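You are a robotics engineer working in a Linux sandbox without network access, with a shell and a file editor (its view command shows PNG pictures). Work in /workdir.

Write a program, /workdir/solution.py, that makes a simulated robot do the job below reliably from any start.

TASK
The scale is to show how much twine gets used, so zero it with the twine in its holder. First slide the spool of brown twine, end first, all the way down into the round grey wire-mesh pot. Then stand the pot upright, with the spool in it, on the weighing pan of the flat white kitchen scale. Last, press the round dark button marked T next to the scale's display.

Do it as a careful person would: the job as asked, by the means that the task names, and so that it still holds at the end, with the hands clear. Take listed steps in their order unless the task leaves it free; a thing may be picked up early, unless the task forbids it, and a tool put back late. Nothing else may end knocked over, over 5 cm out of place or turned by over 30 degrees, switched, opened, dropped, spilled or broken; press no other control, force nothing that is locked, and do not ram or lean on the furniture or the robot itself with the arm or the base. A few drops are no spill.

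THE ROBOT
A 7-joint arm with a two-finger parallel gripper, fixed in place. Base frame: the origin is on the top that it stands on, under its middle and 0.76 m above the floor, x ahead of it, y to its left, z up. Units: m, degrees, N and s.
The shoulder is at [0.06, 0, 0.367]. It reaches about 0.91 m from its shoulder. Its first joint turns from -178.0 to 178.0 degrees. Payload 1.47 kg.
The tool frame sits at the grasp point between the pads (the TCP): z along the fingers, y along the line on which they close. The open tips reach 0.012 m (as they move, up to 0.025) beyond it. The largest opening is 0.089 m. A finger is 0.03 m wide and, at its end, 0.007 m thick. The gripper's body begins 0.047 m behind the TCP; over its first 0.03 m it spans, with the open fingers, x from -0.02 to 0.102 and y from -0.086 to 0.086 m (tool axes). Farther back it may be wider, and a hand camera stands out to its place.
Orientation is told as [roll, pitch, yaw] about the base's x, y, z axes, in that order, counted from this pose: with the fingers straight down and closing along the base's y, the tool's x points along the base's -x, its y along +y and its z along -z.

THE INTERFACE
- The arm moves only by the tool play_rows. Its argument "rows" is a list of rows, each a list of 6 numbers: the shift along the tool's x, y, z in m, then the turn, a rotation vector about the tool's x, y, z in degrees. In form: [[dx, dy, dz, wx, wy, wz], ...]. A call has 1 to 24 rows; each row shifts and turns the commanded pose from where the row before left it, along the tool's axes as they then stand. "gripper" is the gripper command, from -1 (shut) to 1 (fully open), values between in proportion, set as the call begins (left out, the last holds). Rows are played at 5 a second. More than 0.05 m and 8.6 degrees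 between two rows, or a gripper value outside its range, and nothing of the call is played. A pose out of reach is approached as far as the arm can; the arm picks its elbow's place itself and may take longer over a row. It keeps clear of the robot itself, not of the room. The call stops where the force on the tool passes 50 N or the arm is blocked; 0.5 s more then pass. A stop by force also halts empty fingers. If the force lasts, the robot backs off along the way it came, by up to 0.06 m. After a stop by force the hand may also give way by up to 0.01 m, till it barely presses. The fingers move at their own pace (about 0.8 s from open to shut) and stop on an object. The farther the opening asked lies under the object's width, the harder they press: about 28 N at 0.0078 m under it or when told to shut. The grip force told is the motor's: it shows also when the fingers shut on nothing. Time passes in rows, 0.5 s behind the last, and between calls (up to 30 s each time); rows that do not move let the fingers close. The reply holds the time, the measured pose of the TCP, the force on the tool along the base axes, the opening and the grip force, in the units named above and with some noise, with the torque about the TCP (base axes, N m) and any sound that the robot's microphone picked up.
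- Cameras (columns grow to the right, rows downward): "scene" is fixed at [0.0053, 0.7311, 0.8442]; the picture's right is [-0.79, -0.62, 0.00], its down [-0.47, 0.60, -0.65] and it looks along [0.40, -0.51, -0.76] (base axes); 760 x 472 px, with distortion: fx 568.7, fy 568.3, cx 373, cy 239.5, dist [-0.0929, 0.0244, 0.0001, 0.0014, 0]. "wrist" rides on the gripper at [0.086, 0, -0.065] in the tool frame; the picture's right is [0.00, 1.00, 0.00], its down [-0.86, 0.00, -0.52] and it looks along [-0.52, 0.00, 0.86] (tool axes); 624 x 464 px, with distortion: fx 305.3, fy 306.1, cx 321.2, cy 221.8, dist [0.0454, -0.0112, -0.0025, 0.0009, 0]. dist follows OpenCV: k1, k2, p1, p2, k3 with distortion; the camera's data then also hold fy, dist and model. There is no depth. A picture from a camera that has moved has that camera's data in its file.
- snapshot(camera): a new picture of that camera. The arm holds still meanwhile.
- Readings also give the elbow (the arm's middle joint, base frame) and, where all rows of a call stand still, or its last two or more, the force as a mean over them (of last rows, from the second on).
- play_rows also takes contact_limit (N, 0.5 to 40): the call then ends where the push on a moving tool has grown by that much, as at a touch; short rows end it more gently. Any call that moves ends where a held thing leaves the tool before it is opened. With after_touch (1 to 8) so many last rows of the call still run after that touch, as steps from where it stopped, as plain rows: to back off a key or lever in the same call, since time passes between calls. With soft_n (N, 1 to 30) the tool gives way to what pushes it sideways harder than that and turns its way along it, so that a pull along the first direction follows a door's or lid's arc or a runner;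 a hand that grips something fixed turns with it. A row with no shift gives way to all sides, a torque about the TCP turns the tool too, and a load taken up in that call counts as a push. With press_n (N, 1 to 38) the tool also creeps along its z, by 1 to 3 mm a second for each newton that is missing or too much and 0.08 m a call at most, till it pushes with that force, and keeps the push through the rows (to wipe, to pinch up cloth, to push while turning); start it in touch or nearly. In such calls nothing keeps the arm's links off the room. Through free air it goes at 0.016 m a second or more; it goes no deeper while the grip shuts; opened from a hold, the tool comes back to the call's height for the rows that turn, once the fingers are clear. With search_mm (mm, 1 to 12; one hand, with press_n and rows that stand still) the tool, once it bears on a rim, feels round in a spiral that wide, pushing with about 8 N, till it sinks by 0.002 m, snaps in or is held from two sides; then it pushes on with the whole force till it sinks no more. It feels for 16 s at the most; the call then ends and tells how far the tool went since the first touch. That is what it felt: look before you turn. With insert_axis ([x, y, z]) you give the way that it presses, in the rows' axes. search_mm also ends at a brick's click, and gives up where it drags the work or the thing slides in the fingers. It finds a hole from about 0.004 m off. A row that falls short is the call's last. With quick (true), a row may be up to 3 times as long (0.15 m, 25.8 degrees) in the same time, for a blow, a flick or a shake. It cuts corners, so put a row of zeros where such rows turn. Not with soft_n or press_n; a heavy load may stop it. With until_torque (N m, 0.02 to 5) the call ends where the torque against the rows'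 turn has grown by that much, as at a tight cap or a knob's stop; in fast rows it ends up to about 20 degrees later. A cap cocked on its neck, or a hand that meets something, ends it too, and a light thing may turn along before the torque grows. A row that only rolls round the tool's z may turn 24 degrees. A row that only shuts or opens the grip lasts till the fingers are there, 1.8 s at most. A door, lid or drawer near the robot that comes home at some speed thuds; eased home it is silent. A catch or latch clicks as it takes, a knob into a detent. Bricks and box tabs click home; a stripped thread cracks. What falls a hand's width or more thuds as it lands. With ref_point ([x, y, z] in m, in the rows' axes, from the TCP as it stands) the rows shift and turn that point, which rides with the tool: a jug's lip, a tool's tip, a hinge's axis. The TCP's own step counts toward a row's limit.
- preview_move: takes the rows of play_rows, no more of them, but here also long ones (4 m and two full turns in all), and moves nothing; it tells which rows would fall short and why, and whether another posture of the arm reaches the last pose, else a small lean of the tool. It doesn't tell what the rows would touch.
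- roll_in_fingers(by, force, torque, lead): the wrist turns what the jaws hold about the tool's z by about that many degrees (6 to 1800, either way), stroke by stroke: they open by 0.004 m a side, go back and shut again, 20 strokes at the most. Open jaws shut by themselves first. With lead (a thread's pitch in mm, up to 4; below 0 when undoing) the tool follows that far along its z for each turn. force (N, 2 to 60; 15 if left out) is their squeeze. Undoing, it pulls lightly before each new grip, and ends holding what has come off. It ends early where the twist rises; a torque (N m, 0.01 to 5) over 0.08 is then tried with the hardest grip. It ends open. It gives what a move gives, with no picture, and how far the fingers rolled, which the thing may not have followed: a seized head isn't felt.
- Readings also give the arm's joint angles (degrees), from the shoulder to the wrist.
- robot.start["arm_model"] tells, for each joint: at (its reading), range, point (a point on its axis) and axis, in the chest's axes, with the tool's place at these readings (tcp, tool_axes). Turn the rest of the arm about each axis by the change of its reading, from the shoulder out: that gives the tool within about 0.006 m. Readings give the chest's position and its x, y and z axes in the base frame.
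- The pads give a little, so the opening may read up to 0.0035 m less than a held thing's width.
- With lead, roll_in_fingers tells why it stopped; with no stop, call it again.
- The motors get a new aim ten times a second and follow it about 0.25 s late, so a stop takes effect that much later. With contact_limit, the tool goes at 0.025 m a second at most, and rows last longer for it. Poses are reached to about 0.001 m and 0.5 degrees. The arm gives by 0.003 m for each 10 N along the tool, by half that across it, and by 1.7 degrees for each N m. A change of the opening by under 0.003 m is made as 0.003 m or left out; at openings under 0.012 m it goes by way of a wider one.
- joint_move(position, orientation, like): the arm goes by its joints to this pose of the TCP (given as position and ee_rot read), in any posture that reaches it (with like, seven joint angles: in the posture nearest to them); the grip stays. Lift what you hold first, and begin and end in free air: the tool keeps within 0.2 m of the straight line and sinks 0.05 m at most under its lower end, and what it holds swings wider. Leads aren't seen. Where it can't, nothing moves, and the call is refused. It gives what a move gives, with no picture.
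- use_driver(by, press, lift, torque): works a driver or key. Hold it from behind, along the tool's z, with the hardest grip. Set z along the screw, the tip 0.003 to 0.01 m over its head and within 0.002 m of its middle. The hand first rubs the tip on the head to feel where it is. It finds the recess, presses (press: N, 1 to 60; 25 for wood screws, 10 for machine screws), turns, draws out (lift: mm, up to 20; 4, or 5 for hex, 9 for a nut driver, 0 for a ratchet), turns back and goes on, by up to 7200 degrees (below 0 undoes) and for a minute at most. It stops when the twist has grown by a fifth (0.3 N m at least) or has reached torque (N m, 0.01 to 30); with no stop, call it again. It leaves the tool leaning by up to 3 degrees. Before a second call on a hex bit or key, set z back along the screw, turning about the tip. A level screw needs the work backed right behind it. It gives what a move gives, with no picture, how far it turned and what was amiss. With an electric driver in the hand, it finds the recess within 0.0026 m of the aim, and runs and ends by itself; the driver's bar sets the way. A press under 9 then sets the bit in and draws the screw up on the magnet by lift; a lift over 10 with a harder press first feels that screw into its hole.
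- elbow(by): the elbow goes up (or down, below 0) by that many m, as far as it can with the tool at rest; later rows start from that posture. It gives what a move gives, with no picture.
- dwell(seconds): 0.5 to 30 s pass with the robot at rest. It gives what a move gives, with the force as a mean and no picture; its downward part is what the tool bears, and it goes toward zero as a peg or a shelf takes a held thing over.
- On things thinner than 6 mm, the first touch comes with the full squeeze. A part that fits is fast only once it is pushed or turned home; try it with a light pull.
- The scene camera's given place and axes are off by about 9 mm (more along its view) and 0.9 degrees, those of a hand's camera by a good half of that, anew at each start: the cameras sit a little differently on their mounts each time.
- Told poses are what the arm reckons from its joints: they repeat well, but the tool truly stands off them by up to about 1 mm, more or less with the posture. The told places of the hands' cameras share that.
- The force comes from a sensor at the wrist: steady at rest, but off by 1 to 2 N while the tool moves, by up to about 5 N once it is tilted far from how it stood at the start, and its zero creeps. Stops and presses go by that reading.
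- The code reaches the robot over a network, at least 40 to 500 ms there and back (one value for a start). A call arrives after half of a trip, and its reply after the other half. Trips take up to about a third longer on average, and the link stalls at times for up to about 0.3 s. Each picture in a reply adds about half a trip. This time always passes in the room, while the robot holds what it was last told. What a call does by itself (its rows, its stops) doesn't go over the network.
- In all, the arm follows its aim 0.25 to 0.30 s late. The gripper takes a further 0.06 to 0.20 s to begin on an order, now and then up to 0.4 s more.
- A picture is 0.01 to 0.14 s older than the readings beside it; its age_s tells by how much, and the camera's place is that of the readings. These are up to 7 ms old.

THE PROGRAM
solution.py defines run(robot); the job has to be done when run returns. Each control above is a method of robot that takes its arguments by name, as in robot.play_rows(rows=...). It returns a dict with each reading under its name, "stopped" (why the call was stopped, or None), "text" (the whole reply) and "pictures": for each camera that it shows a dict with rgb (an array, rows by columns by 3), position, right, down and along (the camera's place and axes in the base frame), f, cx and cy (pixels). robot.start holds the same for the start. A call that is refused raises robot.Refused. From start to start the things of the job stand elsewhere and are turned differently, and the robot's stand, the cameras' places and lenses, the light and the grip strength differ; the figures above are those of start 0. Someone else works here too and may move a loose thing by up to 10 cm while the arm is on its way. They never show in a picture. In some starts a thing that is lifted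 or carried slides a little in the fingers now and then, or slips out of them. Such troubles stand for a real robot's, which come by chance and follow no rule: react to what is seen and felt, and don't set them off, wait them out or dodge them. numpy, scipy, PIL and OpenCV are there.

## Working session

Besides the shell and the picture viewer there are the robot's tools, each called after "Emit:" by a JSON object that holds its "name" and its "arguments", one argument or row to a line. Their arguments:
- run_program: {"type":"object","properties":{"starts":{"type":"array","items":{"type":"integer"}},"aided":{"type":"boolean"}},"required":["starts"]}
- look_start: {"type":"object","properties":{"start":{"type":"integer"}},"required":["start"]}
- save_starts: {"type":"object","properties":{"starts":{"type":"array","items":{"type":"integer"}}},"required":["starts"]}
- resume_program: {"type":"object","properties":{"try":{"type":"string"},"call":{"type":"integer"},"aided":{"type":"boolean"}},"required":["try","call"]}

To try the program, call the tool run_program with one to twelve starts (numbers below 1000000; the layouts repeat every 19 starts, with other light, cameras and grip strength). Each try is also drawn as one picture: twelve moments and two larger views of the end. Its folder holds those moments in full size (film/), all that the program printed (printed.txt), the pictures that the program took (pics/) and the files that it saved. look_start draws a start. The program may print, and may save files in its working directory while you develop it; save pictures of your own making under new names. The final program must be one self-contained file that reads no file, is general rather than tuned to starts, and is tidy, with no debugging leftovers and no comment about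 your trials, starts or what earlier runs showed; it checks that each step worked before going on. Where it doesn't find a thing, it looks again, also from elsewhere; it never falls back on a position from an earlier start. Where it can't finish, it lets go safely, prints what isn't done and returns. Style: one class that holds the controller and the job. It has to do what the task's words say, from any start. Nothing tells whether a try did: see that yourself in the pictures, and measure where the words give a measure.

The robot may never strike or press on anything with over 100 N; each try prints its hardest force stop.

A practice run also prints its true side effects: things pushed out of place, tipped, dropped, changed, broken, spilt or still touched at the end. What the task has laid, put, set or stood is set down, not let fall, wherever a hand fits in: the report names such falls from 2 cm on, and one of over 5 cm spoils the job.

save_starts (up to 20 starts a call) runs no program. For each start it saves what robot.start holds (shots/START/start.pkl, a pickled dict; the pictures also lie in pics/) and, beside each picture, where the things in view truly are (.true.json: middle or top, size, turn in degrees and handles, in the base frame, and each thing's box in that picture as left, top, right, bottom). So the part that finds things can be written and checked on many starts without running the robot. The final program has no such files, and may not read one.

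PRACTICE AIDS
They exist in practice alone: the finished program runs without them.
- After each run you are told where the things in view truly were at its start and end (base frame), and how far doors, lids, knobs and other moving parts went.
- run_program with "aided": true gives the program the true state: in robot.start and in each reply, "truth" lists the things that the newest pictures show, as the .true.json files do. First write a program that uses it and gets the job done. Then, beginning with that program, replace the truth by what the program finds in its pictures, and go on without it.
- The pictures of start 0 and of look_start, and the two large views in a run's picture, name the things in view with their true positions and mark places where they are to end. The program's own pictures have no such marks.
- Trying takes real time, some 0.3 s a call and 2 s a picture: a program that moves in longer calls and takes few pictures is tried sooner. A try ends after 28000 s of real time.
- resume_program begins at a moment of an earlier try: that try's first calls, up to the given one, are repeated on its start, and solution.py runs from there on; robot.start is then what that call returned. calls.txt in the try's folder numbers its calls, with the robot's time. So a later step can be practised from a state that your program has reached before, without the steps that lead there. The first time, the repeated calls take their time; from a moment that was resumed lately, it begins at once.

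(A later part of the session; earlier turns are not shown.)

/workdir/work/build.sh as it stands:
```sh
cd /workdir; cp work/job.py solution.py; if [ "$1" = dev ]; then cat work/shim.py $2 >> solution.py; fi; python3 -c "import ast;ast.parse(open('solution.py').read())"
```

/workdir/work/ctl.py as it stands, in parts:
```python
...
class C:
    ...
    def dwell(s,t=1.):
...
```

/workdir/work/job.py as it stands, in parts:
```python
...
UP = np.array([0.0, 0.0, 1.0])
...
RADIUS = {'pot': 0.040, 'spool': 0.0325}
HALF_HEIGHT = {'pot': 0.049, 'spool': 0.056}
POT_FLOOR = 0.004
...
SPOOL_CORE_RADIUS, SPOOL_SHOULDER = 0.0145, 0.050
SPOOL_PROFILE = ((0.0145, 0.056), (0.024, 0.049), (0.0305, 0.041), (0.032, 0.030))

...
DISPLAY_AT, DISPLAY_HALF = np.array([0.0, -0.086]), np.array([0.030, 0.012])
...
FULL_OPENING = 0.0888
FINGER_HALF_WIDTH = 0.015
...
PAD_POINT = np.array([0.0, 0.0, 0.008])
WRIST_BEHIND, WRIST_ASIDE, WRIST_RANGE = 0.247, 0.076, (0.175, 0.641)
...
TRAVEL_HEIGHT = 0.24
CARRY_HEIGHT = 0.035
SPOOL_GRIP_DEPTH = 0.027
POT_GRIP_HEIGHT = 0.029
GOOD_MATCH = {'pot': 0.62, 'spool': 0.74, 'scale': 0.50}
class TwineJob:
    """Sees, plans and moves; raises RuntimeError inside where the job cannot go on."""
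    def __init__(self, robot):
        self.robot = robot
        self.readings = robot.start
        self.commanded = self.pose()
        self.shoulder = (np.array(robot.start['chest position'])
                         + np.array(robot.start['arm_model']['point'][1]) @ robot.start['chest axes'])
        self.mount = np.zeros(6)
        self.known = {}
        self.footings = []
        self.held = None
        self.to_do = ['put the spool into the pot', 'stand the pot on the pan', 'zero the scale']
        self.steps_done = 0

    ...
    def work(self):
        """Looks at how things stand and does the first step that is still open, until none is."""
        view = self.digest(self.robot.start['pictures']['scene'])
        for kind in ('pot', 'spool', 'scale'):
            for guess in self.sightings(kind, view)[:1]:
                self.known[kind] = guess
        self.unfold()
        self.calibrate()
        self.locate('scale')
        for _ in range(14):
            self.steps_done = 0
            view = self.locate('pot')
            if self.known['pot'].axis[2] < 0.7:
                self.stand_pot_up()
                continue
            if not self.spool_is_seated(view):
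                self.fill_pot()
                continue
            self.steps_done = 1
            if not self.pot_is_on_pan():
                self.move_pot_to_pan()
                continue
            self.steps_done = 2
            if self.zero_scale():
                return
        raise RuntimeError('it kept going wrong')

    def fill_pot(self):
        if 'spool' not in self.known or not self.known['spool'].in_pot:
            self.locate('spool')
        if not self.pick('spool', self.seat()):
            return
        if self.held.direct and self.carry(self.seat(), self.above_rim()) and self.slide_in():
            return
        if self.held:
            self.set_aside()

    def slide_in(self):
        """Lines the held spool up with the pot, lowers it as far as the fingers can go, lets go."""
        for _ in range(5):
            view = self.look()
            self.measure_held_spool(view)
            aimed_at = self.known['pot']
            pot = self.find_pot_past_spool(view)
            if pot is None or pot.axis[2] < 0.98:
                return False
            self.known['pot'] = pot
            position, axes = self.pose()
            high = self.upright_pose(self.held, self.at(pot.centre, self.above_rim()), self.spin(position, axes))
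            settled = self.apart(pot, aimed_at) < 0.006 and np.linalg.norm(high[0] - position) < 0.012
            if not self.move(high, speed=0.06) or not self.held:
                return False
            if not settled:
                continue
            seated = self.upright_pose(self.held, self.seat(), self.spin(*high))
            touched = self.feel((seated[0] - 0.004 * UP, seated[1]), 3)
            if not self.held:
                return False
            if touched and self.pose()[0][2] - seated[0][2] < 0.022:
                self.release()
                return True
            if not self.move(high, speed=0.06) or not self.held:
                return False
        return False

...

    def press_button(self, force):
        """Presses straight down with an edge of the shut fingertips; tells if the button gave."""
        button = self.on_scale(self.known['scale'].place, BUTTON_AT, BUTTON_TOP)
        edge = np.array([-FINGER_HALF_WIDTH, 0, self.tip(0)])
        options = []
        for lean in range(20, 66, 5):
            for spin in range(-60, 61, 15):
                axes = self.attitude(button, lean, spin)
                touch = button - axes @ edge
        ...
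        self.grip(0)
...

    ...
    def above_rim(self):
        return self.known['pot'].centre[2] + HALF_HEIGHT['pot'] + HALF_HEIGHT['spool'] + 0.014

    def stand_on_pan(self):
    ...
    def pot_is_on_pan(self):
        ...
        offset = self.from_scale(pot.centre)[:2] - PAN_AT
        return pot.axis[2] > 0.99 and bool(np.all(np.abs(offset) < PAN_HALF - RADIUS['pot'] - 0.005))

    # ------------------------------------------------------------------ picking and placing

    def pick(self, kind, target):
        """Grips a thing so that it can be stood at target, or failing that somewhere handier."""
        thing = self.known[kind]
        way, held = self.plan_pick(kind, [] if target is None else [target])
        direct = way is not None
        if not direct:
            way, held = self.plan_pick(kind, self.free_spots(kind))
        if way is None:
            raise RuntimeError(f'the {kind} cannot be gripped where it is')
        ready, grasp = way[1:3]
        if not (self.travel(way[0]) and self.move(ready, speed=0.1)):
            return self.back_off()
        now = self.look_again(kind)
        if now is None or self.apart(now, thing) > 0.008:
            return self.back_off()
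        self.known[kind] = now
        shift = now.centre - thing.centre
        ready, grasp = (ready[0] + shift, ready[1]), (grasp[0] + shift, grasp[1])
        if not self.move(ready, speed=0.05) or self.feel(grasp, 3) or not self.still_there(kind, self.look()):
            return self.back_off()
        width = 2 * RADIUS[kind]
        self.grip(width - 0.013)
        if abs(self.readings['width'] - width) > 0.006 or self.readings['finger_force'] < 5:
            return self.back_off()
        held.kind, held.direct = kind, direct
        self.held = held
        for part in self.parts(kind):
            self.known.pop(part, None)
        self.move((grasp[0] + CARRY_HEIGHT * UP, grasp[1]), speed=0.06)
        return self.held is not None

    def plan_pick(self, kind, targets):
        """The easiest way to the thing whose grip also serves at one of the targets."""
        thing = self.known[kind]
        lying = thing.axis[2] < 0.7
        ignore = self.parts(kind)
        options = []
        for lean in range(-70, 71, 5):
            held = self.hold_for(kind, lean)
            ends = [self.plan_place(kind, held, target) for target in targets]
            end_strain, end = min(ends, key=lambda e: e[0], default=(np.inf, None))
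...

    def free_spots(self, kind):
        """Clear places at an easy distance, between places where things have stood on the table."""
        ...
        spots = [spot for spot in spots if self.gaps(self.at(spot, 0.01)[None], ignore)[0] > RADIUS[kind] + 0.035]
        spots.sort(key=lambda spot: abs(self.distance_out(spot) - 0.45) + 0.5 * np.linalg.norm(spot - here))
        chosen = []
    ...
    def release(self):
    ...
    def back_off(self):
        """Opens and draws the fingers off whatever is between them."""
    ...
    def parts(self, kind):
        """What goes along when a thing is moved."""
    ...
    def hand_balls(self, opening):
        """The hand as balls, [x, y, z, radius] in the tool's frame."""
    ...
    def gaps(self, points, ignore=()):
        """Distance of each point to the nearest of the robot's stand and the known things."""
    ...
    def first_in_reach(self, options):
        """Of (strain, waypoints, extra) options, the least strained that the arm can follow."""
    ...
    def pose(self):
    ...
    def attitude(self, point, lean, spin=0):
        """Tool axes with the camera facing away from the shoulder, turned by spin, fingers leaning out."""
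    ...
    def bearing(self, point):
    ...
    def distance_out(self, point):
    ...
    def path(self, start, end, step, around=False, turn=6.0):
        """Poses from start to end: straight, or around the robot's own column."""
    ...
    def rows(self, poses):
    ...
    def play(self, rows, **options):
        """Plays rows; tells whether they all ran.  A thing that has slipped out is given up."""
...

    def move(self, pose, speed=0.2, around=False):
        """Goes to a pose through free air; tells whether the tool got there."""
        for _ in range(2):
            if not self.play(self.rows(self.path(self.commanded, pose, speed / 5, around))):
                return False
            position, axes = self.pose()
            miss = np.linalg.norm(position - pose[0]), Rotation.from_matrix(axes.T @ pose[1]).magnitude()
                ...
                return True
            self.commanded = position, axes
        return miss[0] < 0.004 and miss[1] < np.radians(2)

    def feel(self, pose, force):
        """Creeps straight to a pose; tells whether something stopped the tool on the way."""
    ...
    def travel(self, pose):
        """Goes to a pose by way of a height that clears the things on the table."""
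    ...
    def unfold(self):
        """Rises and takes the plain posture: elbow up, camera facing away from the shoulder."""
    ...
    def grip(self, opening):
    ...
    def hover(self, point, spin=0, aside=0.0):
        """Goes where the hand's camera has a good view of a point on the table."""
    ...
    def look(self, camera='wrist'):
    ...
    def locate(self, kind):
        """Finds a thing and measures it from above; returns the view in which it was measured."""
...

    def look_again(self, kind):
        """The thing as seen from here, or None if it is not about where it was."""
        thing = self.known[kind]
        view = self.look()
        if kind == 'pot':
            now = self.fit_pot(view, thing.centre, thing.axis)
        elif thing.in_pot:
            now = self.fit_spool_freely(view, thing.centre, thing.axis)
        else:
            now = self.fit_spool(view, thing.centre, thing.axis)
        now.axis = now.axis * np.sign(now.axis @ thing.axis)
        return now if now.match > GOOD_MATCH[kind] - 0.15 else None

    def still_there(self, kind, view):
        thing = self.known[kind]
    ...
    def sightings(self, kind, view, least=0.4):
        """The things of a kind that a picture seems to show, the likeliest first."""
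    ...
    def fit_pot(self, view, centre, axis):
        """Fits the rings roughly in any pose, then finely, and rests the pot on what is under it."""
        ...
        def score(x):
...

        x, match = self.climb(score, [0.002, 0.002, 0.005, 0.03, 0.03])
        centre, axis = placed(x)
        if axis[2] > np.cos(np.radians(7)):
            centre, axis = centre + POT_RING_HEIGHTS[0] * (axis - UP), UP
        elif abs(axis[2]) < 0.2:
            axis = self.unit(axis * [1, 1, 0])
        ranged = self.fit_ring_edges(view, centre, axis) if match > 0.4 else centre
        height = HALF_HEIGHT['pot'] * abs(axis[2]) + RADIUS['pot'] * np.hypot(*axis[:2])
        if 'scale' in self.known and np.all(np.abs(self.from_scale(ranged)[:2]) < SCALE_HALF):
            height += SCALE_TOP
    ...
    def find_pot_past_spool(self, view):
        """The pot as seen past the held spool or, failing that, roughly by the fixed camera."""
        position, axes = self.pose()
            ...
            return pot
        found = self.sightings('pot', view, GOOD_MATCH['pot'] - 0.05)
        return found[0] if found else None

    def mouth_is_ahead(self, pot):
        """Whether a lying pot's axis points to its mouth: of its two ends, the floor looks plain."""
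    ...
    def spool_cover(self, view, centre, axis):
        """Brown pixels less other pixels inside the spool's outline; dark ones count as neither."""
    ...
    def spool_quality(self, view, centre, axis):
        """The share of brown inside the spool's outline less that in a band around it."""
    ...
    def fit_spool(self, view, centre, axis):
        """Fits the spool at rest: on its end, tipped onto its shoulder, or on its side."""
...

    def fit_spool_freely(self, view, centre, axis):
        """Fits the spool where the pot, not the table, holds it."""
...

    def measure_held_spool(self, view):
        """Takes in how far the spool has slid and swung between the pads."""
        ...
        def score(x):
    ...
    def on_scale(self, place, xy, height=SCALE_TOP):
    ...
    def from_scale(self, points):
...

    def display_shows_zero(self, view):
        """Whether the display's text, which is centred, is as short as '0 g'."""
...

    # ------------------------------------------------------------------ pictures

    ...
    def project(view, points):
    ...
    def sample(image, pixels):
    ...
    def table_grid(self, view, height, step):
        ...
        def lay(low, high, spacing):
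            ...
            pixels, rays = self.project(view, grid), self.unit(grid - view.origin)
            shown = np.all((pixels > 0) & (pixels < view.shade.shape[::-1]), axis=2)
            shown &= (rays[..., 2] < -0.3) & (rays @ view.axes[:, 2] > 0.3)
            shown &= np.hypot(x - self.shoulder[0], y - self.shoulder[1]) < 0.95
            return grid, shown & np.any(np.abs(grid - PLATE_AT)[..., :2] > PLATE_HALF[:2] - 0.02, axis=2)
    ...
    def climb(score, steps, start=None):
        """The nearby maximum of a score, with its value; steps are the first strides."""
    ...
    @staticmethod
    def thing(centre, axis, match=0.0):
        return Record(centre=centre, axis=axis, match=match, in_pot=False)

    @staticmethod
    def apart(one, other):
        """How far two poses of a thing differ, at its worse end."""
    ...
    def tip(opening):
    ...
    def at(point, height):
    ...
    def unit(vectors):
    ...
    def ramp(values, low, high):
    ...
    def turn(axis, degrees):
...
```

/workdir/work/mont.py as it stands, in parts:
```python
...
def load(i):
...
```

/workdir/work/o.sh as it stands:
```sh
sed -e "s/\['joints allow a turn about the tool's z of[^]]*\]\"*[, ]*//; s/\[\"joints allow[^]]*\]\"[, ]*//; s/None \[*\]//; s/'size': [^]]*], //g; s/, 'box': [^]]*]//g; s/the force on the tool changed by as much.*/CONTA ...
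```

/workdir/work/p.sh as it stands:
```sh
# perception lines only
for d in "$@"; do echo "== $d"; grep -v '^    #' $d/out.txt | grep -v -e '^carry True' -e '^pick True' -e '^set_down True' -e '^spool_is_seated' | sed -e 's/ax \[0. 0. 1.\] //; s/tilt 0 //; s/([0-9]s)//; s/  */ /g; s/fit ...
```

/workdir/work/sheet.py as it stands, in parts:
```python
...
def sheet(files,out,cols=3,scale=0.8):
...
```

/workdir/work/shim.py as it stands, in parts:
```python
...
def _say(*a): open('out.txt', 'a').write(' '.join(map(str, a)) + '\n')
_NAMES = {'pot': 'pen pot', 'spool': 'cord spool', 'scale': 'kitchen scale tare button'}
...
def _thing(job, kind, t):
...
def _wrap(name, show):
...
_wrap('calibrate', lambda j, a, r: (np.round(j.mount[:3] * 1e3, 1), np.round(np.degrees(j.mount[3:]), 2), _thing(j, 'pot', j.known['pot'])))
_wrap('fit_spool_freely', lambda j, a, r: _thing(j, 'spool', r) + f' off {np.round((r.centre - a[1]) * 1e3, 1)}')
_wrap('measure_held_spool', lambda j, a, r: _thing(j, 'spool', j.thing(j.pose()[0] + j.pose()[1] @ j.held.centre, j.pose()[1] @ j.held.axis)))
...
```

```bash
cd /workdir; cp work/job.py work/job_v1.py; python3 - <<'E'
import re
p='work/job.py'; s=open(p).read()
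def between(a,b,new):
    global s
    i=s.index(a); k=s.index(b,i); s=s[:i]+new+s[k:]
def sub(a,b):
    global s
    assert s.count(a)==1,(s.count(a),a); s=s.replace(a,b)
sub("((0.0145, 0.056), (0.024, 0.049), (0.0305, 0.041), (0.032, 0.030))","((0.0145, 0.056), (0.028, 0.0465), (0.0302, 0.0425), (0.0317, 0.030))")
sub("CARRY_HEIGHT = 0.035\n","CARRY_HEIGHT = 0.035\nCLEARANCE = 0.024\n")
sub("        self.footings = []\n","        self.footings = []\n        self.snags = []\n")
between("        for _ in range(14):","    def press_button",'''        for _ in range(20):
            view = self.locate('pot')
            if self.lies(self.known['pot']):
                self.steps_done = 0
                self.stand_pot_up()
            elif not self.spool_is_seated(view) or self.steps_done < 1:
                self.steps_done = 0
                self.steps_done += self.fill_pot()
            elif not self.pot_is_on_pan() or self.steps_done < 2:
                self.steps_done = 1
                self.steps_done += self.move_pot_to_pan()
            elif self.steps_done < 3:
                self.steps_done += self.zero_scale()
            else:
                return
        raise RuntimeError('it kept going wrong')

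    def fill_pot(self):
        """Slides the spool into the pot.  A spool that lies is only stood up, to be gripped anew."""
        if 'spool' not in self.parts('pot'):
            self.locate('spool')
        if not self.pick('spool', None if self.lies(self.known['spool']) else self.seat()):
            return False
        if self.held.direct and self.carry(self.seat(), self.above_rim()) and self.slide_in():
            return True
        return self.set_aside()

    def slide_in(self):
        """Lines the held spool up with the pot, lowers it as far as the fingers can go, lets go."""
        for _ in range(5):
            view = self.look()
            self.measure_held_spool(view)
            aimed_at = self.known['pot']
            pot = self.find_pot_past_spool(view)
            if pot is None or pot.axis[2] < 0.98:
                return False
            self.known['pot'] = pot
            position, axes = self.pose()
            high = self.upright_pose(self.held, self.at(pot.centre, self.above_rim()), self.spin(position, axes))
            settled = self.apart(pot, aimed_at) < 0.006 and np.linalg.norm(high[0] - position) < 0.012
            if not self.move(high, speed=0.06):
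                return False
            if not settled:
                continue
            seated = self.upright_pose(self.held, self.seat(), self.spin(*high))
            touched = self.feel((seated[0] - 0.004 * UP, seated[1]), 3)
            if not self.held:
                return False
            if touched and self.pose()[0][2] - seated[0][2] < 0.02:
                self.release()
                return True
            if not self.move(high, speed=0.06):
                return False
        return False

    def move_pot_to_pan(self):
        if not self.pick('pot', self.stand_on_pan()):
            return False
        for _ in range(3):
            target = self.stand_on_pan()
            if not (self.held.direct and self.carry(target, target[2] + CLEARANCE)):
                break
            for scale in self.sightings('scale', self.look(), GOOD_MATCH['scale'] - 0.05)[:1]:
                self.known['scale'] = scale
            if np.linalg.norm(self.stand_on_pan() - target) < 0.012:
                return self.set_down(target) or self.set_aside()
        return self.set_aside()

    def stand_pot_up(self):
        pot = self.known['pot']
        if not self.mouth_is_ahead(pot):
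            pot.axis = -pot.axis
        if self.pick('pot', None):
            self.set_aside()

    def zero_scale(self):
        for force in (6, 12, 22, 35):
            self.locate('scale')
            if not self.pot_is_on_pan():
                return False
            clicked = self.press_button(force)
            zero = self.display_shows_zero()
            if zero or (zero is None and clicked):
                return True
        raise RuntimeError('the display did not go to zero')

''')
sub("""        try:
            if self.held:
                self.set_aside()
""","""        try:
            self.set_aside()
""")
sub("HALF_HEIGHT['spool'] + 0.014","HALF_HEIGHT['spool'] + CLEARANCE")
between("    def pick(self, kind, target):","    def free_spots",'''    def pick(self, kind, target):
        """Grips a thing so that it can be stood at target, or failing that somewhere handier."""
        thing = self.known[kind]
        way, held = self.plan_pick(kind, [] if target is None else [target])
        direct = way is not None
        if not direct:
            way, held = self.plan_pick(kind, self.free_spots(kind))
        if way is None:
            raise RuntimeError(f'the {kind} cannot be gripped where it is')
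        ready, grasp = way[1:3]
        if not self.travel(way[0]) or self.feel(ready, 4):
            return self.give_up_way(grasp)
        now = self.look_again(kind)
        if now is None or self.apart(now, thing) > 0.008:
            return self.back_off()
        self.known[kind] = now
        shift = now.centre - thing.centre
        ready, grasp = (ready[0] + shift, ready[1]), (grasp[0] + shift, grasp[1])
        if not self.move(ready, speed=0.05) or self.feel(grasp, 3):
            return self.give_up_way(grasp)
        if not self.still_there(kind, self.look()):
            return self.back_off()
        width = 2 * RADIUS[kind]
        self.grip(width - 0.013)
        if abs(self.readings['width'] - width) > 0.006 or self.readings['finger_force'] < 5:
            return self.give_up_way(grasp)
        held.kind, held.direct = kind, direct
        self.held = held
        for part in self.parts(kind):
            del self.known[part]
        self.move((grasp[0] + CARRY_HEIGHT * UP, grasp[1]), speed=0.06)
        return self.held is not None

    def give_up_way(self, grasp):
        """Notes a grip that could not be made, so that the next plan differs, and backs off."""
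        self.snags.append(grasp[0] - WRIST_BEHIND * grasp[1][:, 2] + 0.05 * grasp[1][:, 0])
        return self.back_off()

    def plan_pick(self, kind, targets):
        """The easiest way to the thing whose grip also serves at one of the targets."""
        thing = self.known[kind]
        options = []
        for lean in range(-75, 76, 5) if self.lies(thing) else range(-30, 51, 5):
            held = self.hold_for(kind, lean)
            ends = [self.plan_place(kind, held, target) for target in targets]
            end_strain, end = min(ends, key=lambda e: e[0], default=(np.inf, None))
            if end_strain == np.inf:
                continue
            for way_up in ((1, -1) if self.lies(thing) and kind == 'spool' else (1,)):
                frame = self.frame(way_up * thing.axis)
                for roll in range(0, 360, 10):
                    axes = frame @ self.turn('z', roll) @ self.turn('y', -lean) @ np.diag([1.0, -1.0, -1.0])
                    if axes[2, 2] > -0.55 or abs(axes[2, 1]) > 0.45:
                        continue
                    grasp = thing.centre - axes @ held.centre
                    ready = self.drawn_back((grasp, axes))[0]
                    way = [(p, axes) for p in (self.at(ready, TRAVEL_HEIGHT), ready, grasp, grasp + 0.06 * UP)]
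                    strain = max(self.strain(pose, FULL_OPENING, self.parts(kind)) for pose in way[1:3])
                    wrist = grasp - WRIST_BEHIND * axes[:, 2] + 0.05 * axes[:, 0]
                    strain += sum(4 * self.ramp(np.linalg.norm(wrist - snag), 0.08, 0) for snag in self.snags)
                    options.append((strain + end_strain, way + end, held))
        return self.first_in_reach(options)

    def plan_place(self, kind, held, target):
        """Strain and poses, above and down, for the easiest way to stand a held thing at target."""
        into_pot = kind == 'spool' and np.allclose(target, self.seat())
        ignore = self.parts(kind) + ['pot'] * into_pot
        options = []
        for spin in range(-135, 136, 15):
            down = self.upright_pose(held, target, spin)
            above = down[0] + (0.12 if into_pot else CARRY_HEIGHT) * UP, down[1]
            strain = max(self.strain(pose, FULL_OPENING, ignore) for pose in (above, down, self.drawn_back(down)))
            options.append((strain, [above, down]))
        return min(options, key=lambda option: option[0])

    def hold_for(self, kind, lean):
        """Where a thing lies in the tool's frame when gripped with the fingers leaning to its axis.

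        The spool is taken near its top, as the fingers do not fit between it and the pot's wall.
        """
        sine, cosine = np.sin(np.radians(lean)), np.cos(np.radians(lean))
        axis = np.array([sine, 0, -cosine])
        height = POT_GRIP_HEIGHT
        if kind == 'spool':
            depth = SPOOL_GRIP_DEPTH
            if self.known[kind].in_pot:
                depth = min(depth, self.known[kind].centre[2] - self.seat()[2] + SPOOL_PROUD - 0.002)
            overhang = (self.tip(2 * RADIUS[kind]) - PAD_POINT[2]) * cosine + FINGER_HALF_WIDTH * abs(sine)
            height = HALF_HEIGHT[kind] - depth + overhang
        return Record(centre=PAD_POINT - height * axis, axis=axis)

    def upright_pose(self, held, centre, spin):
        axes = self.attitude(centre, np.degrees(np.arctan2(held.axis[0], -held.axis[2])), spin)
        return centre - axes @ held.centre, axes

    def carry(self, target, height):
        """Brings the held thing upright to this height over target, no higher on the way than need be."""
        strain, poses = self.plan_place(self.held.kind, self.held, target)
        if strain == np.inf:
            return False
        end = self.upright_pose(self.held, self.at(target, height), self.spin(*poses[1]))
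        way = [self.commanded] + self.path(self.commanded, end, 0.02, around=True)
        least = np.array([self.lowest_clear_height(pose) for pose in way])
        steps = np.abs(np.subtract.outer(range(len(way)), range(len(way))))
        heights = (least - 0.018 * np.maximum(steps - 1, 0)).max(axis=1)
        return self.move(end, speed=0.14, via=[(self.at(p, z), axes) for (p, axes), z in zip(way, heights)])

    def lowest_clear_height(self, pose):
        """The least height of the tool, over this place, at which hand and held thing touch nothing."""
        position, axes = pose
        kind, angles = self.held.kind, np.arange(12) * np.pi / 6
        ring = RADIUS[kind] * np.c_[np.cos(angles), np.sin(angles)] @ self.frame(self.held.axis)[:, :2].T
        skin = np.vstack([self.held.centre + ring + share * HALF_HEIGHT[kind] * self.held.axis for share in (-1, 0, 1)])
        balls = np.vstack([np.c_[skin, np.full(len(skin), CLEARANCE - 0.001)],
                           self.hand_balls(2 * RADIUS[kind]) + [0, 0, 0, 0.006]])
        centres = self.at(position, 0) + balls[:, :3] @ axes.T
        for height in np.arange(max(balls[:, 3] - centres[:, 2]) + 0.005, 0.3, 0.004):
            if np.all(self.gaps(centres + height * UP) > balls[:, 3]):
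                return height
        return 0.3

    def set_down(self, target):
        """Lowers the held thing until it is borne, then lets go."""
        position, axes = self.pose()
        down = self.upright_pose(self.held, target - 0.008 * UP, self.spin(position, axes))
        kind, held = self.held.kind, self.held
        if self.feel((self.at(position, down[0][2]), axes), 3) and self.held:
            position, axes = self.pose()
            self.release()
            self.known[kind] = self.thing(position + axes @ held.centre, UP)
            return True
        return False

    def set_aside(self):
        """Stands whatever is held on the table.  Returns False, as that completes no step."""
        for spot in self.free_spots(self.held.kind) if self.held else ():
            if self.held and self.carry(spot, spot[2] + CLEARANCE):
                self.set_down(spot)
        if self.held:
            raise RuntimeError(f'there is no room to set the {self.held.kind} down')
        return False

''')
sub("SPOOL_PROFILE = (","SPOOL_PROUD = POT_FLOOR + 2 * HALF_HEIGHT['spool'] - 2 * HALF_HEIGHT['pot']\nSPOOL_PROFILE = (")
sub("abs(self.distance_out(spot) - 0.45) + 0.5 * np.linalg.norm(spot - here)","abs(self.distance_out(spot) - 0.45) + 1.5 * np.linalg.norm(spot - here)")
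sub("""        position, axes = self.pose()
        if position[2] < TRAVEL_HEIGHT - 0.02:
            self.move((position - 0.045 * axes[:, 2] + 0.025 * UP, axes), speed=0.06)
        return False
""","""        if self.pose()[0][2] < TRAVEL_HEIGHT - 0.02:
            self.move(self.drawn_back(self.pose()), speed=0.06)
        return False

    @staticmethod
    def drawn_back(pose):
        position, axes = pose
        return position - 0.045 * axes[:, 2] + 0.025 * UP, axes
""")
sub('''    def move(self, pose, speed=0.2, around=False):
        """Goes to a pose through free air; tells whether the tool got there."""
        for _ in range(2):
            if not self.play(self.rows(self.path(self.commanded, pose, speed / 5, around))):
                return False
''','''    def move(self, pose, speed=0.2, around=False, via=()):
        """Goes to a pose through free air; tells whether the tool got there with what it held."""
        for waypoints in ([*via, pose], [pose]):
            poses = [self.commanded]
            for waypoint in waypoints:
                poses += self.path(poses[-1], waypoint, speed / 5, around)
            if not self.play(self.rows(poses[1:])):
                return False
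''')
sub("""            self.commanded = position, axes
        return miss""","""            self.commanded = position, axes
            if via and miss[0] > 0.02:
                break
        return miss""")
between("    def look_again","    def still_there",'''    def look_again(self, kind):
        """The thing as seen from here, or None if it is not about where it was."""
        thing = self.known[kind]
        view = self.look()
        if kind == 'pot':
            now = self.fit_pot(view, thing.centre, thing.axis)
        elif thing.in_pot:
            now = self.fit_spool_in_pot(view)
        else:
            now = self.fit_spool(view, thing.centre, thing.axis)
        now.axis = now.axis * np.sign(now.axis @ thing.axis)
        return now if now.match > GOOD_MATCH[kind] - 0.15 else None

''')
between("        x, match = self.climb(score, [0.002, 0.002, 0.005, 0.03, 0.03])","        ranged = self.fit_ring_edges",'''        x, match = self.climb(score, [0.002, 0.002, 0.005, 0.03, 0.03])
        if axis[2] == 1:
            upright, upright_match = self.climb(lambda x: score(np.r_[x, 0, 0]), [0.002, 0.002, 0.005])
            if upright_match > match - 0.1:
                x, match = np.r_[upright, 0, 0], upright_match
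        centre, axis = placed(x)
        if abs(axis[2]) < 0.2:
            axis = self.unit(axis * [1, 1, 0])
''')
between("    def fit_spool_freely","    def measure_held_spool",'''    def fit_spool_in_pot(self, view):
        """Fits the spool on the pot's axis or near it, seated or higher up."""
        seat, axis = self.seat(), self.known['pot'].axis

        def placed(x):
            return seat + np.clip(x, [-0.006, -0.006, 0], [0.006, 0.006, 0.1])

        centre = placed(self.climb(lambda x: self.spool_cover(view, placed(x), axis), [0.002, 0.002, 0.006])[0])
        return self.thing(centre, axis, self.spool_quality(view, centre, axis), in_pot=True)

    def spool_is_seated(self, view):
        spool = self.fit_spool_in_pot(view)
        if spool.match > GOOD_MATCH['spool'] - 0.1:
            self.known['spool'] = spool
            return spool.centre[2] < self.seat()[2] + 0.012
        if 'spool' in self.known:
            self.known['spool'].in_pot = False
        return False

''')
between("    def display_shows_zero","    # ------------------------------------------------------------------ pictures",'''    def display_shows_zero(self):
        """Whether the display's centred text is as short as '0 g'; None if it glares from all sides."""
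        place = self.known['scale'].place
        x, y = np.meshgrid(np.arange(-0.029, 0.0291, 0.0005), np.arange(-0.009, 0.0091, 0.0005))
        points = self.on_scale(place, DISPLAY_AT + np.dstack([x, y]))
        for standpoint in ((-0.10, -0.03), (0, 0), (-0.10, -0.13), (0.03, -0.12)):
            self.hover(self.on_scale(place, DISPLAY_AT + standpoint))
            view = self.look()
            shade = self.sample(view.shade, self.project(view, points))
            ink = cv2.morphologyEx(shade, cv2.MORPH_BLACKHAT, np.ones((11, 11), np.uint8)).mean(axis=0)
            middle, ends = ink[np.abs(x[0]) < 0.016].mean(), ink[np.abs(x[0]) > 0.020].mean()
            if middle > 0.04:
                return bool(ends < 0.35 * middle)
        return None

''')
sub('''    def thing(centre, axis, match=0.0):
        return Record(centre=centre, axis=axis, match=match, in_pot=False)
''','''    def thing(centre, axis, match=0.0, in_pot=False):
        return Record(centre=centre, axis=axis, match=match, in_pot=in_pot)

    @staticmethod
    def lies(thing):
        return abs(thing.axis[2]) < 0.7
''')
sub('''        """The pot as seen past the held spool or, failing that, roughly by the fixed camera."""''','''        """The pot as seen past the held spool, or None."""''')
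sub("""        found = self.sightings('pot', view, GOOD_MATCH['pot'] - 0.05)
        return found[0] if found else None""","""        found = self.sightings('pot', view, GOOD_MATCH['pot'] - 0.05)
        return next((pot for pot in found if self.apart(pot, self.known['pot']) < 0.13), None)""")
open(p,'w').write(s)
p='work/shim.py'; s=open(p).read()
s=s.replace("_wrap('fit_spool_freely', lambda j, a, r: _thing(j, 'spool', r) + f' off {np.round((r.centre - a[1]) * 1e3, 1)}')","_wrap('fit_spool_in_pot', lambda j, a, r: _thing(j, 'spool', r) if r.match > 0.1 else '-')")
open(p,'w').write(s)
E
sed -i 's/fit_spool_freely spool/fit_spool_in_pot spool/; s/freely/inpot/; s/-e .^spool_is_seated./-e "^spool_is_seated" -e "^fit_spool_in_pot -"/' work/p.sh
cat > work/mc.py <<'E'
import sys,pickle,numpy as np,time
sys.path.insert(0,'/workdir/work')
from job import *
L=pickle.load(open('/workdir/work/layouts.pkl','rb'))
class R:
    def preview_move(s,rows): return {'text':'ok'}
def make(i):
    T=L[i]; j=TwineJob.__new__(TwineJob); j.robot=R(); j.shoulder=np.array([.06,0,.367]); j.held=None; j.snags=[]; j.known={}
    b=T['kitchen scale tare button']['centre']; yaw=round(np.degrees(np.arctan2(b[1],b[0]))/45+.12)*45
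    sc=j.thing(None,UP); sc.place=np.array([b[0],b[1],yaw]); sc.centre=j.on_scale(sc.place,[.02,-.03]); j.known['scale']=sc
    j.known['pot']=j.thing(np.array(T['pen pot']['centre']),UP); j.known['spool']=j.thing(np.array(T['cord spool']['centre']),UP)
    j.footings=[j.known[k].centre for k in('pot','scale','spool')]
    c=j.known['spool'].centre; j.commanded=(j.at(c,.24),j.attitude(c,0)); return j
if __name__=='__main__':
    rng=np.random.default_rng(int(sys.argv[1])); bad=0;n=0;t0=time.time()
    for i in range(19):
        for k in range(int(sys.argv[2])):
            j=make(i); c0=j.known['spool'].centre
            while True:
                a=rng.uniform(0,360); d=rng.uniform(.04,.12); ax=j.turn('z',a)[:,0]; c=j.at(c0+d*ax,.0325)
                pts=c+np.outer([-.04,0,.04],ax)
                if j.gaps(pts,['spool']).min()>.0325 and j.gaps(np.array([c+.056*ax,c-.056*ax]),['spool']).min()>.003 and j.gaps(j.at(c,.01)[None],['spool']).min()>.03: break
            j.known['spool']=j.thing(c,j.turn('z',rng.normal(0,10))@ax); spots=j.free_spots('spool')
            way,held=j.plan_pick('spool',spots); n+=1
            if way is None: bad+=1; print('FAIL',i,c.round(3),round(a),'r',round(j.distance_out(c),2),'gap',j.gaps(c+np.outer([-.04,0,.04],ax),['spool']).round(3),'spots',len(spots),flush=True)
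    print(bad,n,time.time()-t0)
E
python3 work/mc.py 0 8
```

```text
FAIL 13 [0.205 0.167 0.032] 116 r 0.22 gap [0.064 0.075 0.058] spots 3
FAIL 14 [0.176 0.143 0.032] 250 r 0.18 gap [0.06  0.046 0.033] spots 3
2 152 179.63009762763977
```

```bash
cd /workdir; wc -l work/job.py work/job_v1.py; grep -n -e 'def lowest_clear_height' -e 'def give_up_way' -e 'def fit_spool_in_pot' -e fit_spool_freely work/job.py
bash work/build.sh dev; ls runs | tail -3
```

```text
  1088 work/job.py
  1058 work/job_v1.py
  2146 total
267:    def give_up_way(self, grasp):
341:    def lowest_clear_height(self, pose):
863:    def fit_spool_in_pot(self, view):
010_start7
010_start8
010_start9
```

Emit:
{"name": "run_program", "arguments": {
  "starts": [5,9,10,14],
  "aided": true
}}

```text
start 5: the program ran to its end; ended at 135 s after 81 calls; force stops 0; side effects: none; picture: runs/011_start5/film.png
truly, at the start (base frame, m): cord spool middle [0.429, 0.32, 0.056], turned -62.0 degrees; pen pot middle [0.297, 0.359, 0.049], turned 7.0 degrees; kitchen scale pan top [0.497, 0.522, 0.018], turned 45.0 degrees; kitchen scale tare button middle [0.609, 0.487, 0.019], slid to -0.0 (shut 0.0, open 0.002); kitchen scale middle [0.509, 0.509, 0.009], turned 45.0 degrees; green and white spare braid middle [0.318, 0.537, 0.003], its own corners [[0.505, 0.704, 0.003], [0.485, 0.724, 0.003], [0.132, 0.37, 0.003], [0.151, 0.351, 0.003]], 100% lying open; length of red ribbon middle [0.294, 0.583, 0.0], its own corners [[0.432, 0.728, 0.0], [0.422, 0.737, 0.0], [0.157, 0.437, 0.0], [0.167, 0.428, 0.0]], 100% lying open
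truly, at the end (base frame, m): cord spool middle [0.496, 0.52, 0.078], turned -53.0 degrees; pen pot middle [0.497, 0.521, 0.067], turned 2.0 degrees; kitchen scale tare button middle [0.609, 0.487, 0.019], slid to -0.0 (shut 0.0, open 0.002); kitchen scale middle [0.509, 0.509, 0.009], turned 45.0 degrees; green and white spare braid middle [0.318, 0.537, 0.003], its own corners [[0.505, 0.704, 0.003], [0.485, 0.724, 0.003], [0.132, 0.37, 0.003], [0.151, 0.351, 0.003]], 100% lying open; length of red ribbon middle [0.294, 0.583, 0.0], its own corners [[0.432, 0.728, 0.0], [0.422, 0.737, 0.0], [0.157, 0.437, 0.0], [0.167, 0.428, 0.0]], 100% lying open; length of white cord middle [0.232, 0.614, 0.002]; clothes peg middle [0.16, 0.666, 0.005], turned -175.0 degrees; peg jaw middle [0.155, 0.672, 0.005], turned to -0.0 degrees (shut 0.0, open 14.0)
truly, parts that move: kitchen scale tare button slides from 0 (shut) to 2 (open) mm: -0 at the start, -0 to -0 on the way, -0 at the end; peg jaw turns from 0 (shut) to 14 (open) degrees: -0 at the start, -0 to -0 on the way, -0 at the end
Done: the spool is in the pot, the pot is on the pan, and the scale is zeroed.

start 9: the program ran to its end; ended at 125 s after 67 calls; force stops 0; side effects: none; picture: runs/011_start9/film.png
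truly, at the start (base frame, m): cord spool middle [0.279, 0.351, 0.056], turned 94.0 degrees; pen pot middle [0.361, 0.27, 0.049], turned -3.0 degrees; kitchen scale pan top [0.546, 0.571, 0.018], turned 45.0 degrees; kitchen scale tare button middle [0.658, 0.537, 0.019], slid to -0.0 (shut 0.0, open 0.002); green and white spare braid middle [0.318, 0.537, 0.003], its own corners [[0.505, 0.704, 0.003], [0.485, 0.724, 0.003], [0.132, 0.37, 0.003], [0.151, 0.351, 0.003]], 100% lying open; length of red ribbon middle [0.294, 0.583, 0.0], its own corners [[0.432, 0.728, 0.0], [0.422, 0.737, 0.0], [0.157, 0.437, 0.0], [0.167, 0.428, 0.0]], 100% lying open; length of white cord middle [0.232, 0.614, 0.002]; kitchen scale middle [0.559, 0.558, 0.009], turned 45.0 degrees; clothes peg middle [0.16, 0.666, 0.005], turned -175.0 degrees; peg jaw middle [0.155, 0.672, 0.005], turned to -0.0 degrees (shut 0.0, open 14.0)
truly, at the end (base frame, m): cord spool middle [0.545, 0.57, 0.078], turned 74.0 degrees; pen pot middle [0.547, 0.571, 0.067], turned 6.0 degrees; kitchen scale pan top [0.546, 0.571, 0.018], turned 45.0 degrees; kitchen scale tare button middle [0.658, 0.537, 0.019], slid to -0.0 (shut 0.0, open 0.002); kitchen scale middle [0.559, 0.558, 0.009], turned 45.0 degrees; green and white spare braid middle [0.318, 0.537, 0.003], its own corners [[0.505, 0.704, 0.003], [0.485, 0.724, 0.003], [0.132, 0.37, 0.003], [0.151, 0.351, 0.003]], 100% lying open; length of red ribbon middle [0.294, 0.583, 0.0], its own corners [[0.432, 0.728, 0.0], [0.422, 0.737, 0.0], [0.157, 0.437, 0.0], [0.167, 0.428, 0.0]], 100% lying open; length of white cord middle [0.232, 0.614, 0.002]
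truly, parts that move: kitchen scale tare button slides from 0 (shut) to 2 (open) mm: -0 at the start, -0 to -0 on the way, -0 at the end; peg jaw turns from 0 (shut) to 14 (open) degrees: -0 at the start, -0 to -0 on the way, -0 at the end; peg jaw turns from 0 (shut) to 14 (open) degrees: -0 at the start, -0 to -0 on the way, -0 at the end; peg jaw turns from 0 (shut) to 14 (open) degrees: -0 at the start, -0 to -0 on the way, -0 at the end
Done: the spool is in the pot, the pot is on the pan, and the scale is zeroed.

start 10: the program ran to its end; ended at 180 s after 106 calls; force stops 0; side effects: none; picture: runs/011_start10/film.png
truly, at the start (base frame, m): cord spool middle [0.232, 0.017, 0.056], turned -49.0 degrees; pen pot middle [0.581, -0.011, 0.049], turned -95.0 degrees; kitchen scale pan top [0.805, 0.018, 0.018], turned 0.0 degrees; kitchen scale tare button middle [0.86, -0.086, 0.019], slid to -0.0 (shut 0.0, open 0.002)
truly, at the end (base frame, m): cord spool middle [0.805, 0.015, 0.078], turned -34.0 degrees; pen pot middle [0.805, 0.016, 0.067], turned -98.0 degrees; kitchen scale pan top [0.805, 0.018, 0.018], turned 0.0 degrees; kitchen scale tare button middle [0.86, -0.086, 0.019], slid to -0.0 (shut 0.0, open 0.002); kitchen scale middle [0.805, 0.0, 0.009], turned 0.0 degrees; green and white spare braid middle [0.805, 0.155, 0.003], its own corners [[1.055, 0.141, 0.003], [1.055, 0.169, 0.003], [0.555, 0.169, 0.003], [0.555, 0.141, 0.003]], 100% lying open; length of red ribbon middle [0.82, 0.204, 0.0], its own corners [[1.02, 0.21, 0.0], [1.019, 0.223, 0.0], [0.62, 0.198, 0.0], [0.621, 0.185, 0.0]], 100% lying open; length of white cord middle [0.798, 0.27, 0.002]
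truly, parts that move: kitchen scale tare button slides from 0 (shut) to 2 (open) mm: -0 at the start, -0 to -0 on the way, -0 at the end; loaded glue stick slides from 0 (shut) to 100 (open) mm: 0 at the start, 0 to 0 on the way, 0 at the end; glue gun switch slides from 0 (shut) to 7 (open) mm: 7 at the start, 7 to 7 on the way, 7 at the end; glue gun trigger turns from 0 (shut) to 22 (open) degrees: -0 at the start, -0 to -0 on the way, -0 at the end; feed collar slides from 0 (shut) to 6 (open) mm: -0 at the start, -0 to -0 on the way, -0 at the end; wire stand turns from 0 (shut) to 70 (open) degrees: -0 at the start, -0 to -0 on the way, -0 at the end
Done: the spool is in the pot, the pot is on the pan, and the scale is zeroed.

start 14: the program ran to its end; ended at 125 s after 68 calls; force stops 0; side effects: none; picture: runs/011_start14/film.png
truly, at the start (base frame, m): cord spool middle [0.195, 0.195, 0.056], turned 77.0 degrees; pen pot middle [0.354, 0.424, 0.049], turned 4.0 degrees; kitchen scale pan top [0.55, 0.575, 0.018], turned 45.0 degrees; kitchen scale tare button middle [0.663, 0.541, 0.019], slid to -0.0 (shut 0.0, open 0.002)
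truly, at the end (base frame, m): cord spool middle [0.546, 0.576, 0.078], turned 93.0 degrees; pen pot middle [0.547, 0.575, 0.067], turned -6.0 degrees; kitchen scale tare button middle [0.663, 0.541, 0.019], slid to -0.0 (shut 0.0, open 0.002); kitchen scale middle [0.563, 0.563, 0.009], turned 45.0 degrees; green and white spare braid middle [0.318, 0.537, 0.003], its own corners [[0.505, 0.704, 0.003], [0.485, 0.724, 0.003], [0.132, 0.37, 0.003], [0.151, 0.351, 0.003]], 100% lying open; length of red ribbon middle [0.294, 0.583, 0.0], its own corners [[0.432, 0.728, 0.0], [0.422, 0.737, 0.0], [0.157, 0.437, 0.0], [0.167, 0.428, 0.0]], 100% lying open; length of white cord middle [0.232, 0.614, 0.002]
truly, parts that move: kitchen scale tare button slides from 0 (shut) to 2 (open) mm: -0 at the start, -0 to 1.5 on the way, -0 at the end; peg jaw turns from 0 (shut) to 14 (open) degrees: -0 at the start, -0 to -0 on the way, -0 at the end; peg jaw turns from 0 (shut) to 14 (open) degrees: -0 at the start, -0 to -0 on the way, -0 at the end; peg jaw turns from 0 (shut) to 14 (open) degrees: -0 at the start, -0 to -0 on the way, -0 at the end; peg jaw turns from 0 (shut) to 14 (open) degrees: -0 at the start, -0 to -0 on the way, -0 at the end
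Done: the spool is in the pot, the pot is on the pan, and the scale is zeroed.
```

```bash
cd /workdir; cat > work/ev.py <<'E'
# one line per run: the events, compactly
import sys,re
for d in sys.argv[1:]:
    out=[]; 
    for l in open(d+'/out.txt'):
        l=l.rstrip()
        if l.startswith('    #'):
            if 'preview' in l: out.append('~pv')
            elif 'stopped' in l and 'force on the tool changed' not in l and 'left the tool' not in l: out.append('!'+l.split(']')[-1].strip()[:50])
            elif ' pic ' in l and 'display' in l: out.append('v')
            elif ' pic ' in l and 'guesses' in l: out.append('?'+l.split()[3][0])
            continue
        k=l.split()[0]
        e=re.search(r'err \[([^\]]*)\]',l); e=max(abs(float(x)) for x in e[1].split()) if e else 0
        ax=re.search(r'ax \[([^\]]*)\]',l); z=abs(float(ax[1].split()[2])) if ax else 1
        m=re.search(r' m ([-\d.]+)',l); m=m[1][1:] if m else ''
        x=(f'(e{e:.0f})' if e>3.5 else '')+(f'(z{z})' if z<.995 else '')
        if k=='locate': out.append({'pot':'P','spool':'S','scale':'W'}[l.split()[1]]+x)
        elif k=='plan_pick': out.append('plan'+''.join(re.findall(r"'lean', (-?\d+)",l) or ['None'])+'/'+','.join((re.findall(r"'spins', (-?\d+), (-?\d+)",l) or [()])[0]))
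        elif k=='look_again': out.append('again'+('None' if 'None' in l else x)) if x or 'None' in l else 0
        elif k=='still_there': out.append('st'+re.search(r', ([-\d.]+)\)',l)[1])
        elif k=='measure_held_spool': out.append('held'+x+(f"(t{re.search(r'tilt (\d+)',l)[1]})" if re.search(r'tilt (\d+)',l) and 1<int(re.search(r'tilt (\d+)',l)[1])<179 else ''))
        elif k=='find_pot_past_spool': out.append('past'+('None' if 'None' in l else m+x))
        elif k=='fit_spool_in_pot': out.append('in'+m+x) if m else 0
        elif k=='note_slip': out.append('SLIP')
        elif k=='calibrate': out.append('cal'+x)
        elif k in('pick','carry','set_down','press_button'): out.append(k+'F') if 'False' in l else out.append({'set_down':'down','press_button':'click'}[k]) if k in('set_down','press_button') else 0
        elif k in('slide_in','display_shows_zero','mouth_is_ahead'): out.append(k[:5]+l.split()[1][0])
        elif k in('set_aside','spool_is_seated'): pass
        else: out.append(l[:80])
    print(d.split('/')[-1],' '.join(out))
E
python3 work/ev.py runs/011_*; bash work/o.sh runs/011_start10/out.txt 140 | sed -n '/^pick True/,/^carry/p' | head -24
```

```text
011_start10 P(e10) cal W P S plan-25/5,0 st0.89 held pastNone slideF down P S plan0/1,0 st0.92 held past.72 slideT P in.88 plan15/1,0 st0.56 SLIP pickF P in.89 plan15/1,0 st0.58 down P in.87 W click v displT P in.87
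011_start14 P(e8) cal W P S plan-10/-25,0 st0.92 held past.82 slideT P in.86 plan15/5,0 st0.56 down P in.95 W click v displT P in.95
011_start5 P(e4) cal W P S plan0/-1,0 st0.95 held past.79 slideT P in.86 plan0/3,0 st0.6 SLIP pickF P in.87 plan0/4,0 st0.61 down P in.86 W click v displT P in.86
011_start9 P(e5) cal W P S plan0/12,0 st0.93 held past.74 slideT P in.90 plan15/-2,0 st0.55 down P in.88 W click v displT P in.89
pick True (1s)
    #26 play_ 50.2 [0.5836,-0.0118,0.2315] [0.0,-25.1,178.6] F [0.8,-0.6,-1.3] w 0.0641 20.0 q [-1,37,0,79,0,89,0]  
carry True (0s)
pick True (1s)
    #46 play_ 83.3 [0.5802,-0.0117,0.2274] [0.3,0.2,178.6] F [-0.3,0.1,-1.6] w 0.0648 20.3 q [-1,16,0,114,0,50,0]  
carry True (0s)
pick True (1s)
    #81 play_ 137.6 [0.8004,0.0186,0.1289] [0.2,15.2,-178.3] F [-0.6,0.2,-2.9] w 0.0788 20.1 q [2,58,0,66,0,40,0]  
    #82 play_ 138.4 [0.8014,0.0165,0.1268] [0.0,14.7,-178.9] F [-0.8,0.1,-3.0] w 0.0788 19.2 q [2,59,0,65,1,41,0]  
carry True (0s)
```

```bash
cd /workdir; python3 - <<'E'
import sys,pickle,cv2
sys.path.insert(0,'/workdir/work')
from sheet import sheet
ims=[]
for r,tag,n in (('011_start10','slide',1),('009_start4','slide',1),('011_start9','display',1),('011_start14','display',1)):
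    L=pickle.load(open(f'/workdir/runs/{r}/log.pkl','rb'))
    for k in [k for k,e in enumerate(L) if tag in e['tag']][:n]:
        im=cv2.cvtColor(L[k]['pic']['rgb'],cv2.COLOR_RGB2BGR); cv2.putText(im,f"{r} {k} {L[k]['tag']}",(5,450),0,0.6,(0,255,255),2); ims.append(im)
sheet(ims,'/workdir/work/c.png',4,0.6)
E
```

```text
(no output)
```

View /workdir/work/c.png

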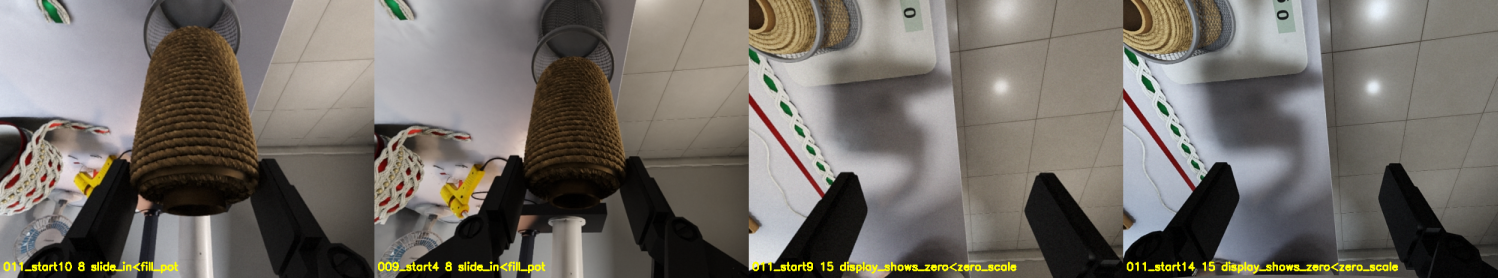

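```bash
cd /workdir; cat > work/ed.py <<'E'
p='/workdir/work/job.py'; s=open(p).read()
def between(a,b,new):
    global s
    i=s.index(a); k=s.index(b,i); s=s[:i]+new+s[k:]
def sub(a,b):
    global s
    assert s.count(a)==1,(s.count(a),a); s=s.replace(a,b)
def save(): open(p,'w').write(s)
E
cd work; python3 - <<'E'
from ed import *
sub("""        for standpoint in ((-0.10, -0.03), (0, 0), (-0.10, -0.13), (0.03, -0.12)):
            self.hover(self.on_scale(place, DISPLAY_AT + standpoint))
            view = self.look()
            shade = self.sample(view.shade, self.project(view, points))
""","""        for aside in (0, 0.11, -0.11):
            self.hover(self.on_scale(place, DISPLAY_AT), aside=aside)
            view = self.look()
            pixels = self.project(view, points)
            shade = self.sample(view.shade, pixels)
""")
sub("            if middle > 0.04:\n","            if middle > 0.04 and self.in_frame(view, pixels).all():\n")
sub("""            shown = np.all((pixels > 0) & (pixels < view.shade.shape[::-1]), axis=2)
            shown &= (rays[..., 2] < -0.3) & (rays @ view.axes[:, 2] > 0.3)
""","""            shown = self.in_frame(view, pixels) & (rays[..., 2] < -0.3) & (rays @ view.axes[:, 2] > 0.3)
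""")
sub("""    @staticmethod
    def sample(image, pixels):""","""    @staticmethod
    def in_frame(view, pixels):
        return np.all((pixels > 0) & (pixels < view.shade.shape[::-1]), axis=-1)

    @staticmethod
    def sample(image, pixels):""")
sub("""            return pot
        found = self.sightings('pot', view, GOOD_MATCH['pot'] - 0.05)
""","""            return pot
        if self.still_there('pot', view):
            return self.known['pot']
        found = self.sightings('pot', view, GOOD_MATCH['pot'] - 0.05)
""")
save()
E
cat > pre_topple.py <<'E'

def _truth(job):
    job.robot.snapshot(camera='scene'); T = job.robot.T
    b = T['kitchen scale tare button']['centre']
    sc = job.thing(None, UP); sc.place = np.array([b[0], b[1], round(np.degrees(np.arctan2(b[1], b[0])) / 45 + .12) * 45])
    job.known = {'scale': sc, 'pot': job.thing(np.array(T['pen pot']['centre']), UP), 'spool': job.thing(np.array(T['cord spool']['centre']), UP)}
def _topple(job, kind, toward_base=0.6):
    rng = np.random.default_rng(); c = job.known[kind].centre
    for _ in range(2000):
        a = job.bearing(c) + (180 + rng.normal(0, 50) if rng.random() < toward_base else rng.uniform(0, 360))
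        d = job.turn('z', a)[:, 0]; land = job.at(c + .085 * d, .03)
        if job.from_scale(land)[1] < -.05 or job.from_scale(land + .05 * d)[1] < -.08 or job.gaps(land + np.outer([-.03, 0, .03], d), [kind]).min() < .036 or job.gaps(job.at(land + .03 * d, .01)[None], [kind])[0] < .03: continue
        for lean in (0, -15, -25, 15):
            ps = [(job.at(c + s * d, z), job.attitude(c, lean)) for s, z in ((-RADIUS[kind] - .03, .24), (-RADIUS[kind] - .03, .112), (PUSH[kind], .112), (PUSH[kind], .24))]
            if max(job.strain(p, 0, [kind]) for p in ps) < 5: break
        else: continue
        job.unfold(); job.grip(0); job.travel(ps[0]); job.move(ps[1]); job.move(ps[2], speed=SPEED[kind]); job.move(ps[3]); job.grip(FULL_OPENING)
        job.robot.dwell(seconds=3); job.robot.snapshot(camera='scene')
        t = job.robot.T[_NAMES[kind]]; _say('PRE', t['centre'], t['tilt']); return
PUSH = {'spool': -.005, 'pot': .03}; SPEED = {'spool': .05, 'pot': .25}
def _prelude(job):
    _truth(job); _topple(job, 'spool'); job.known = {}; job.snags = []
E
cd ..; bash work/build.sh dev work/pre_topple.py
```

```text
(no output)
```

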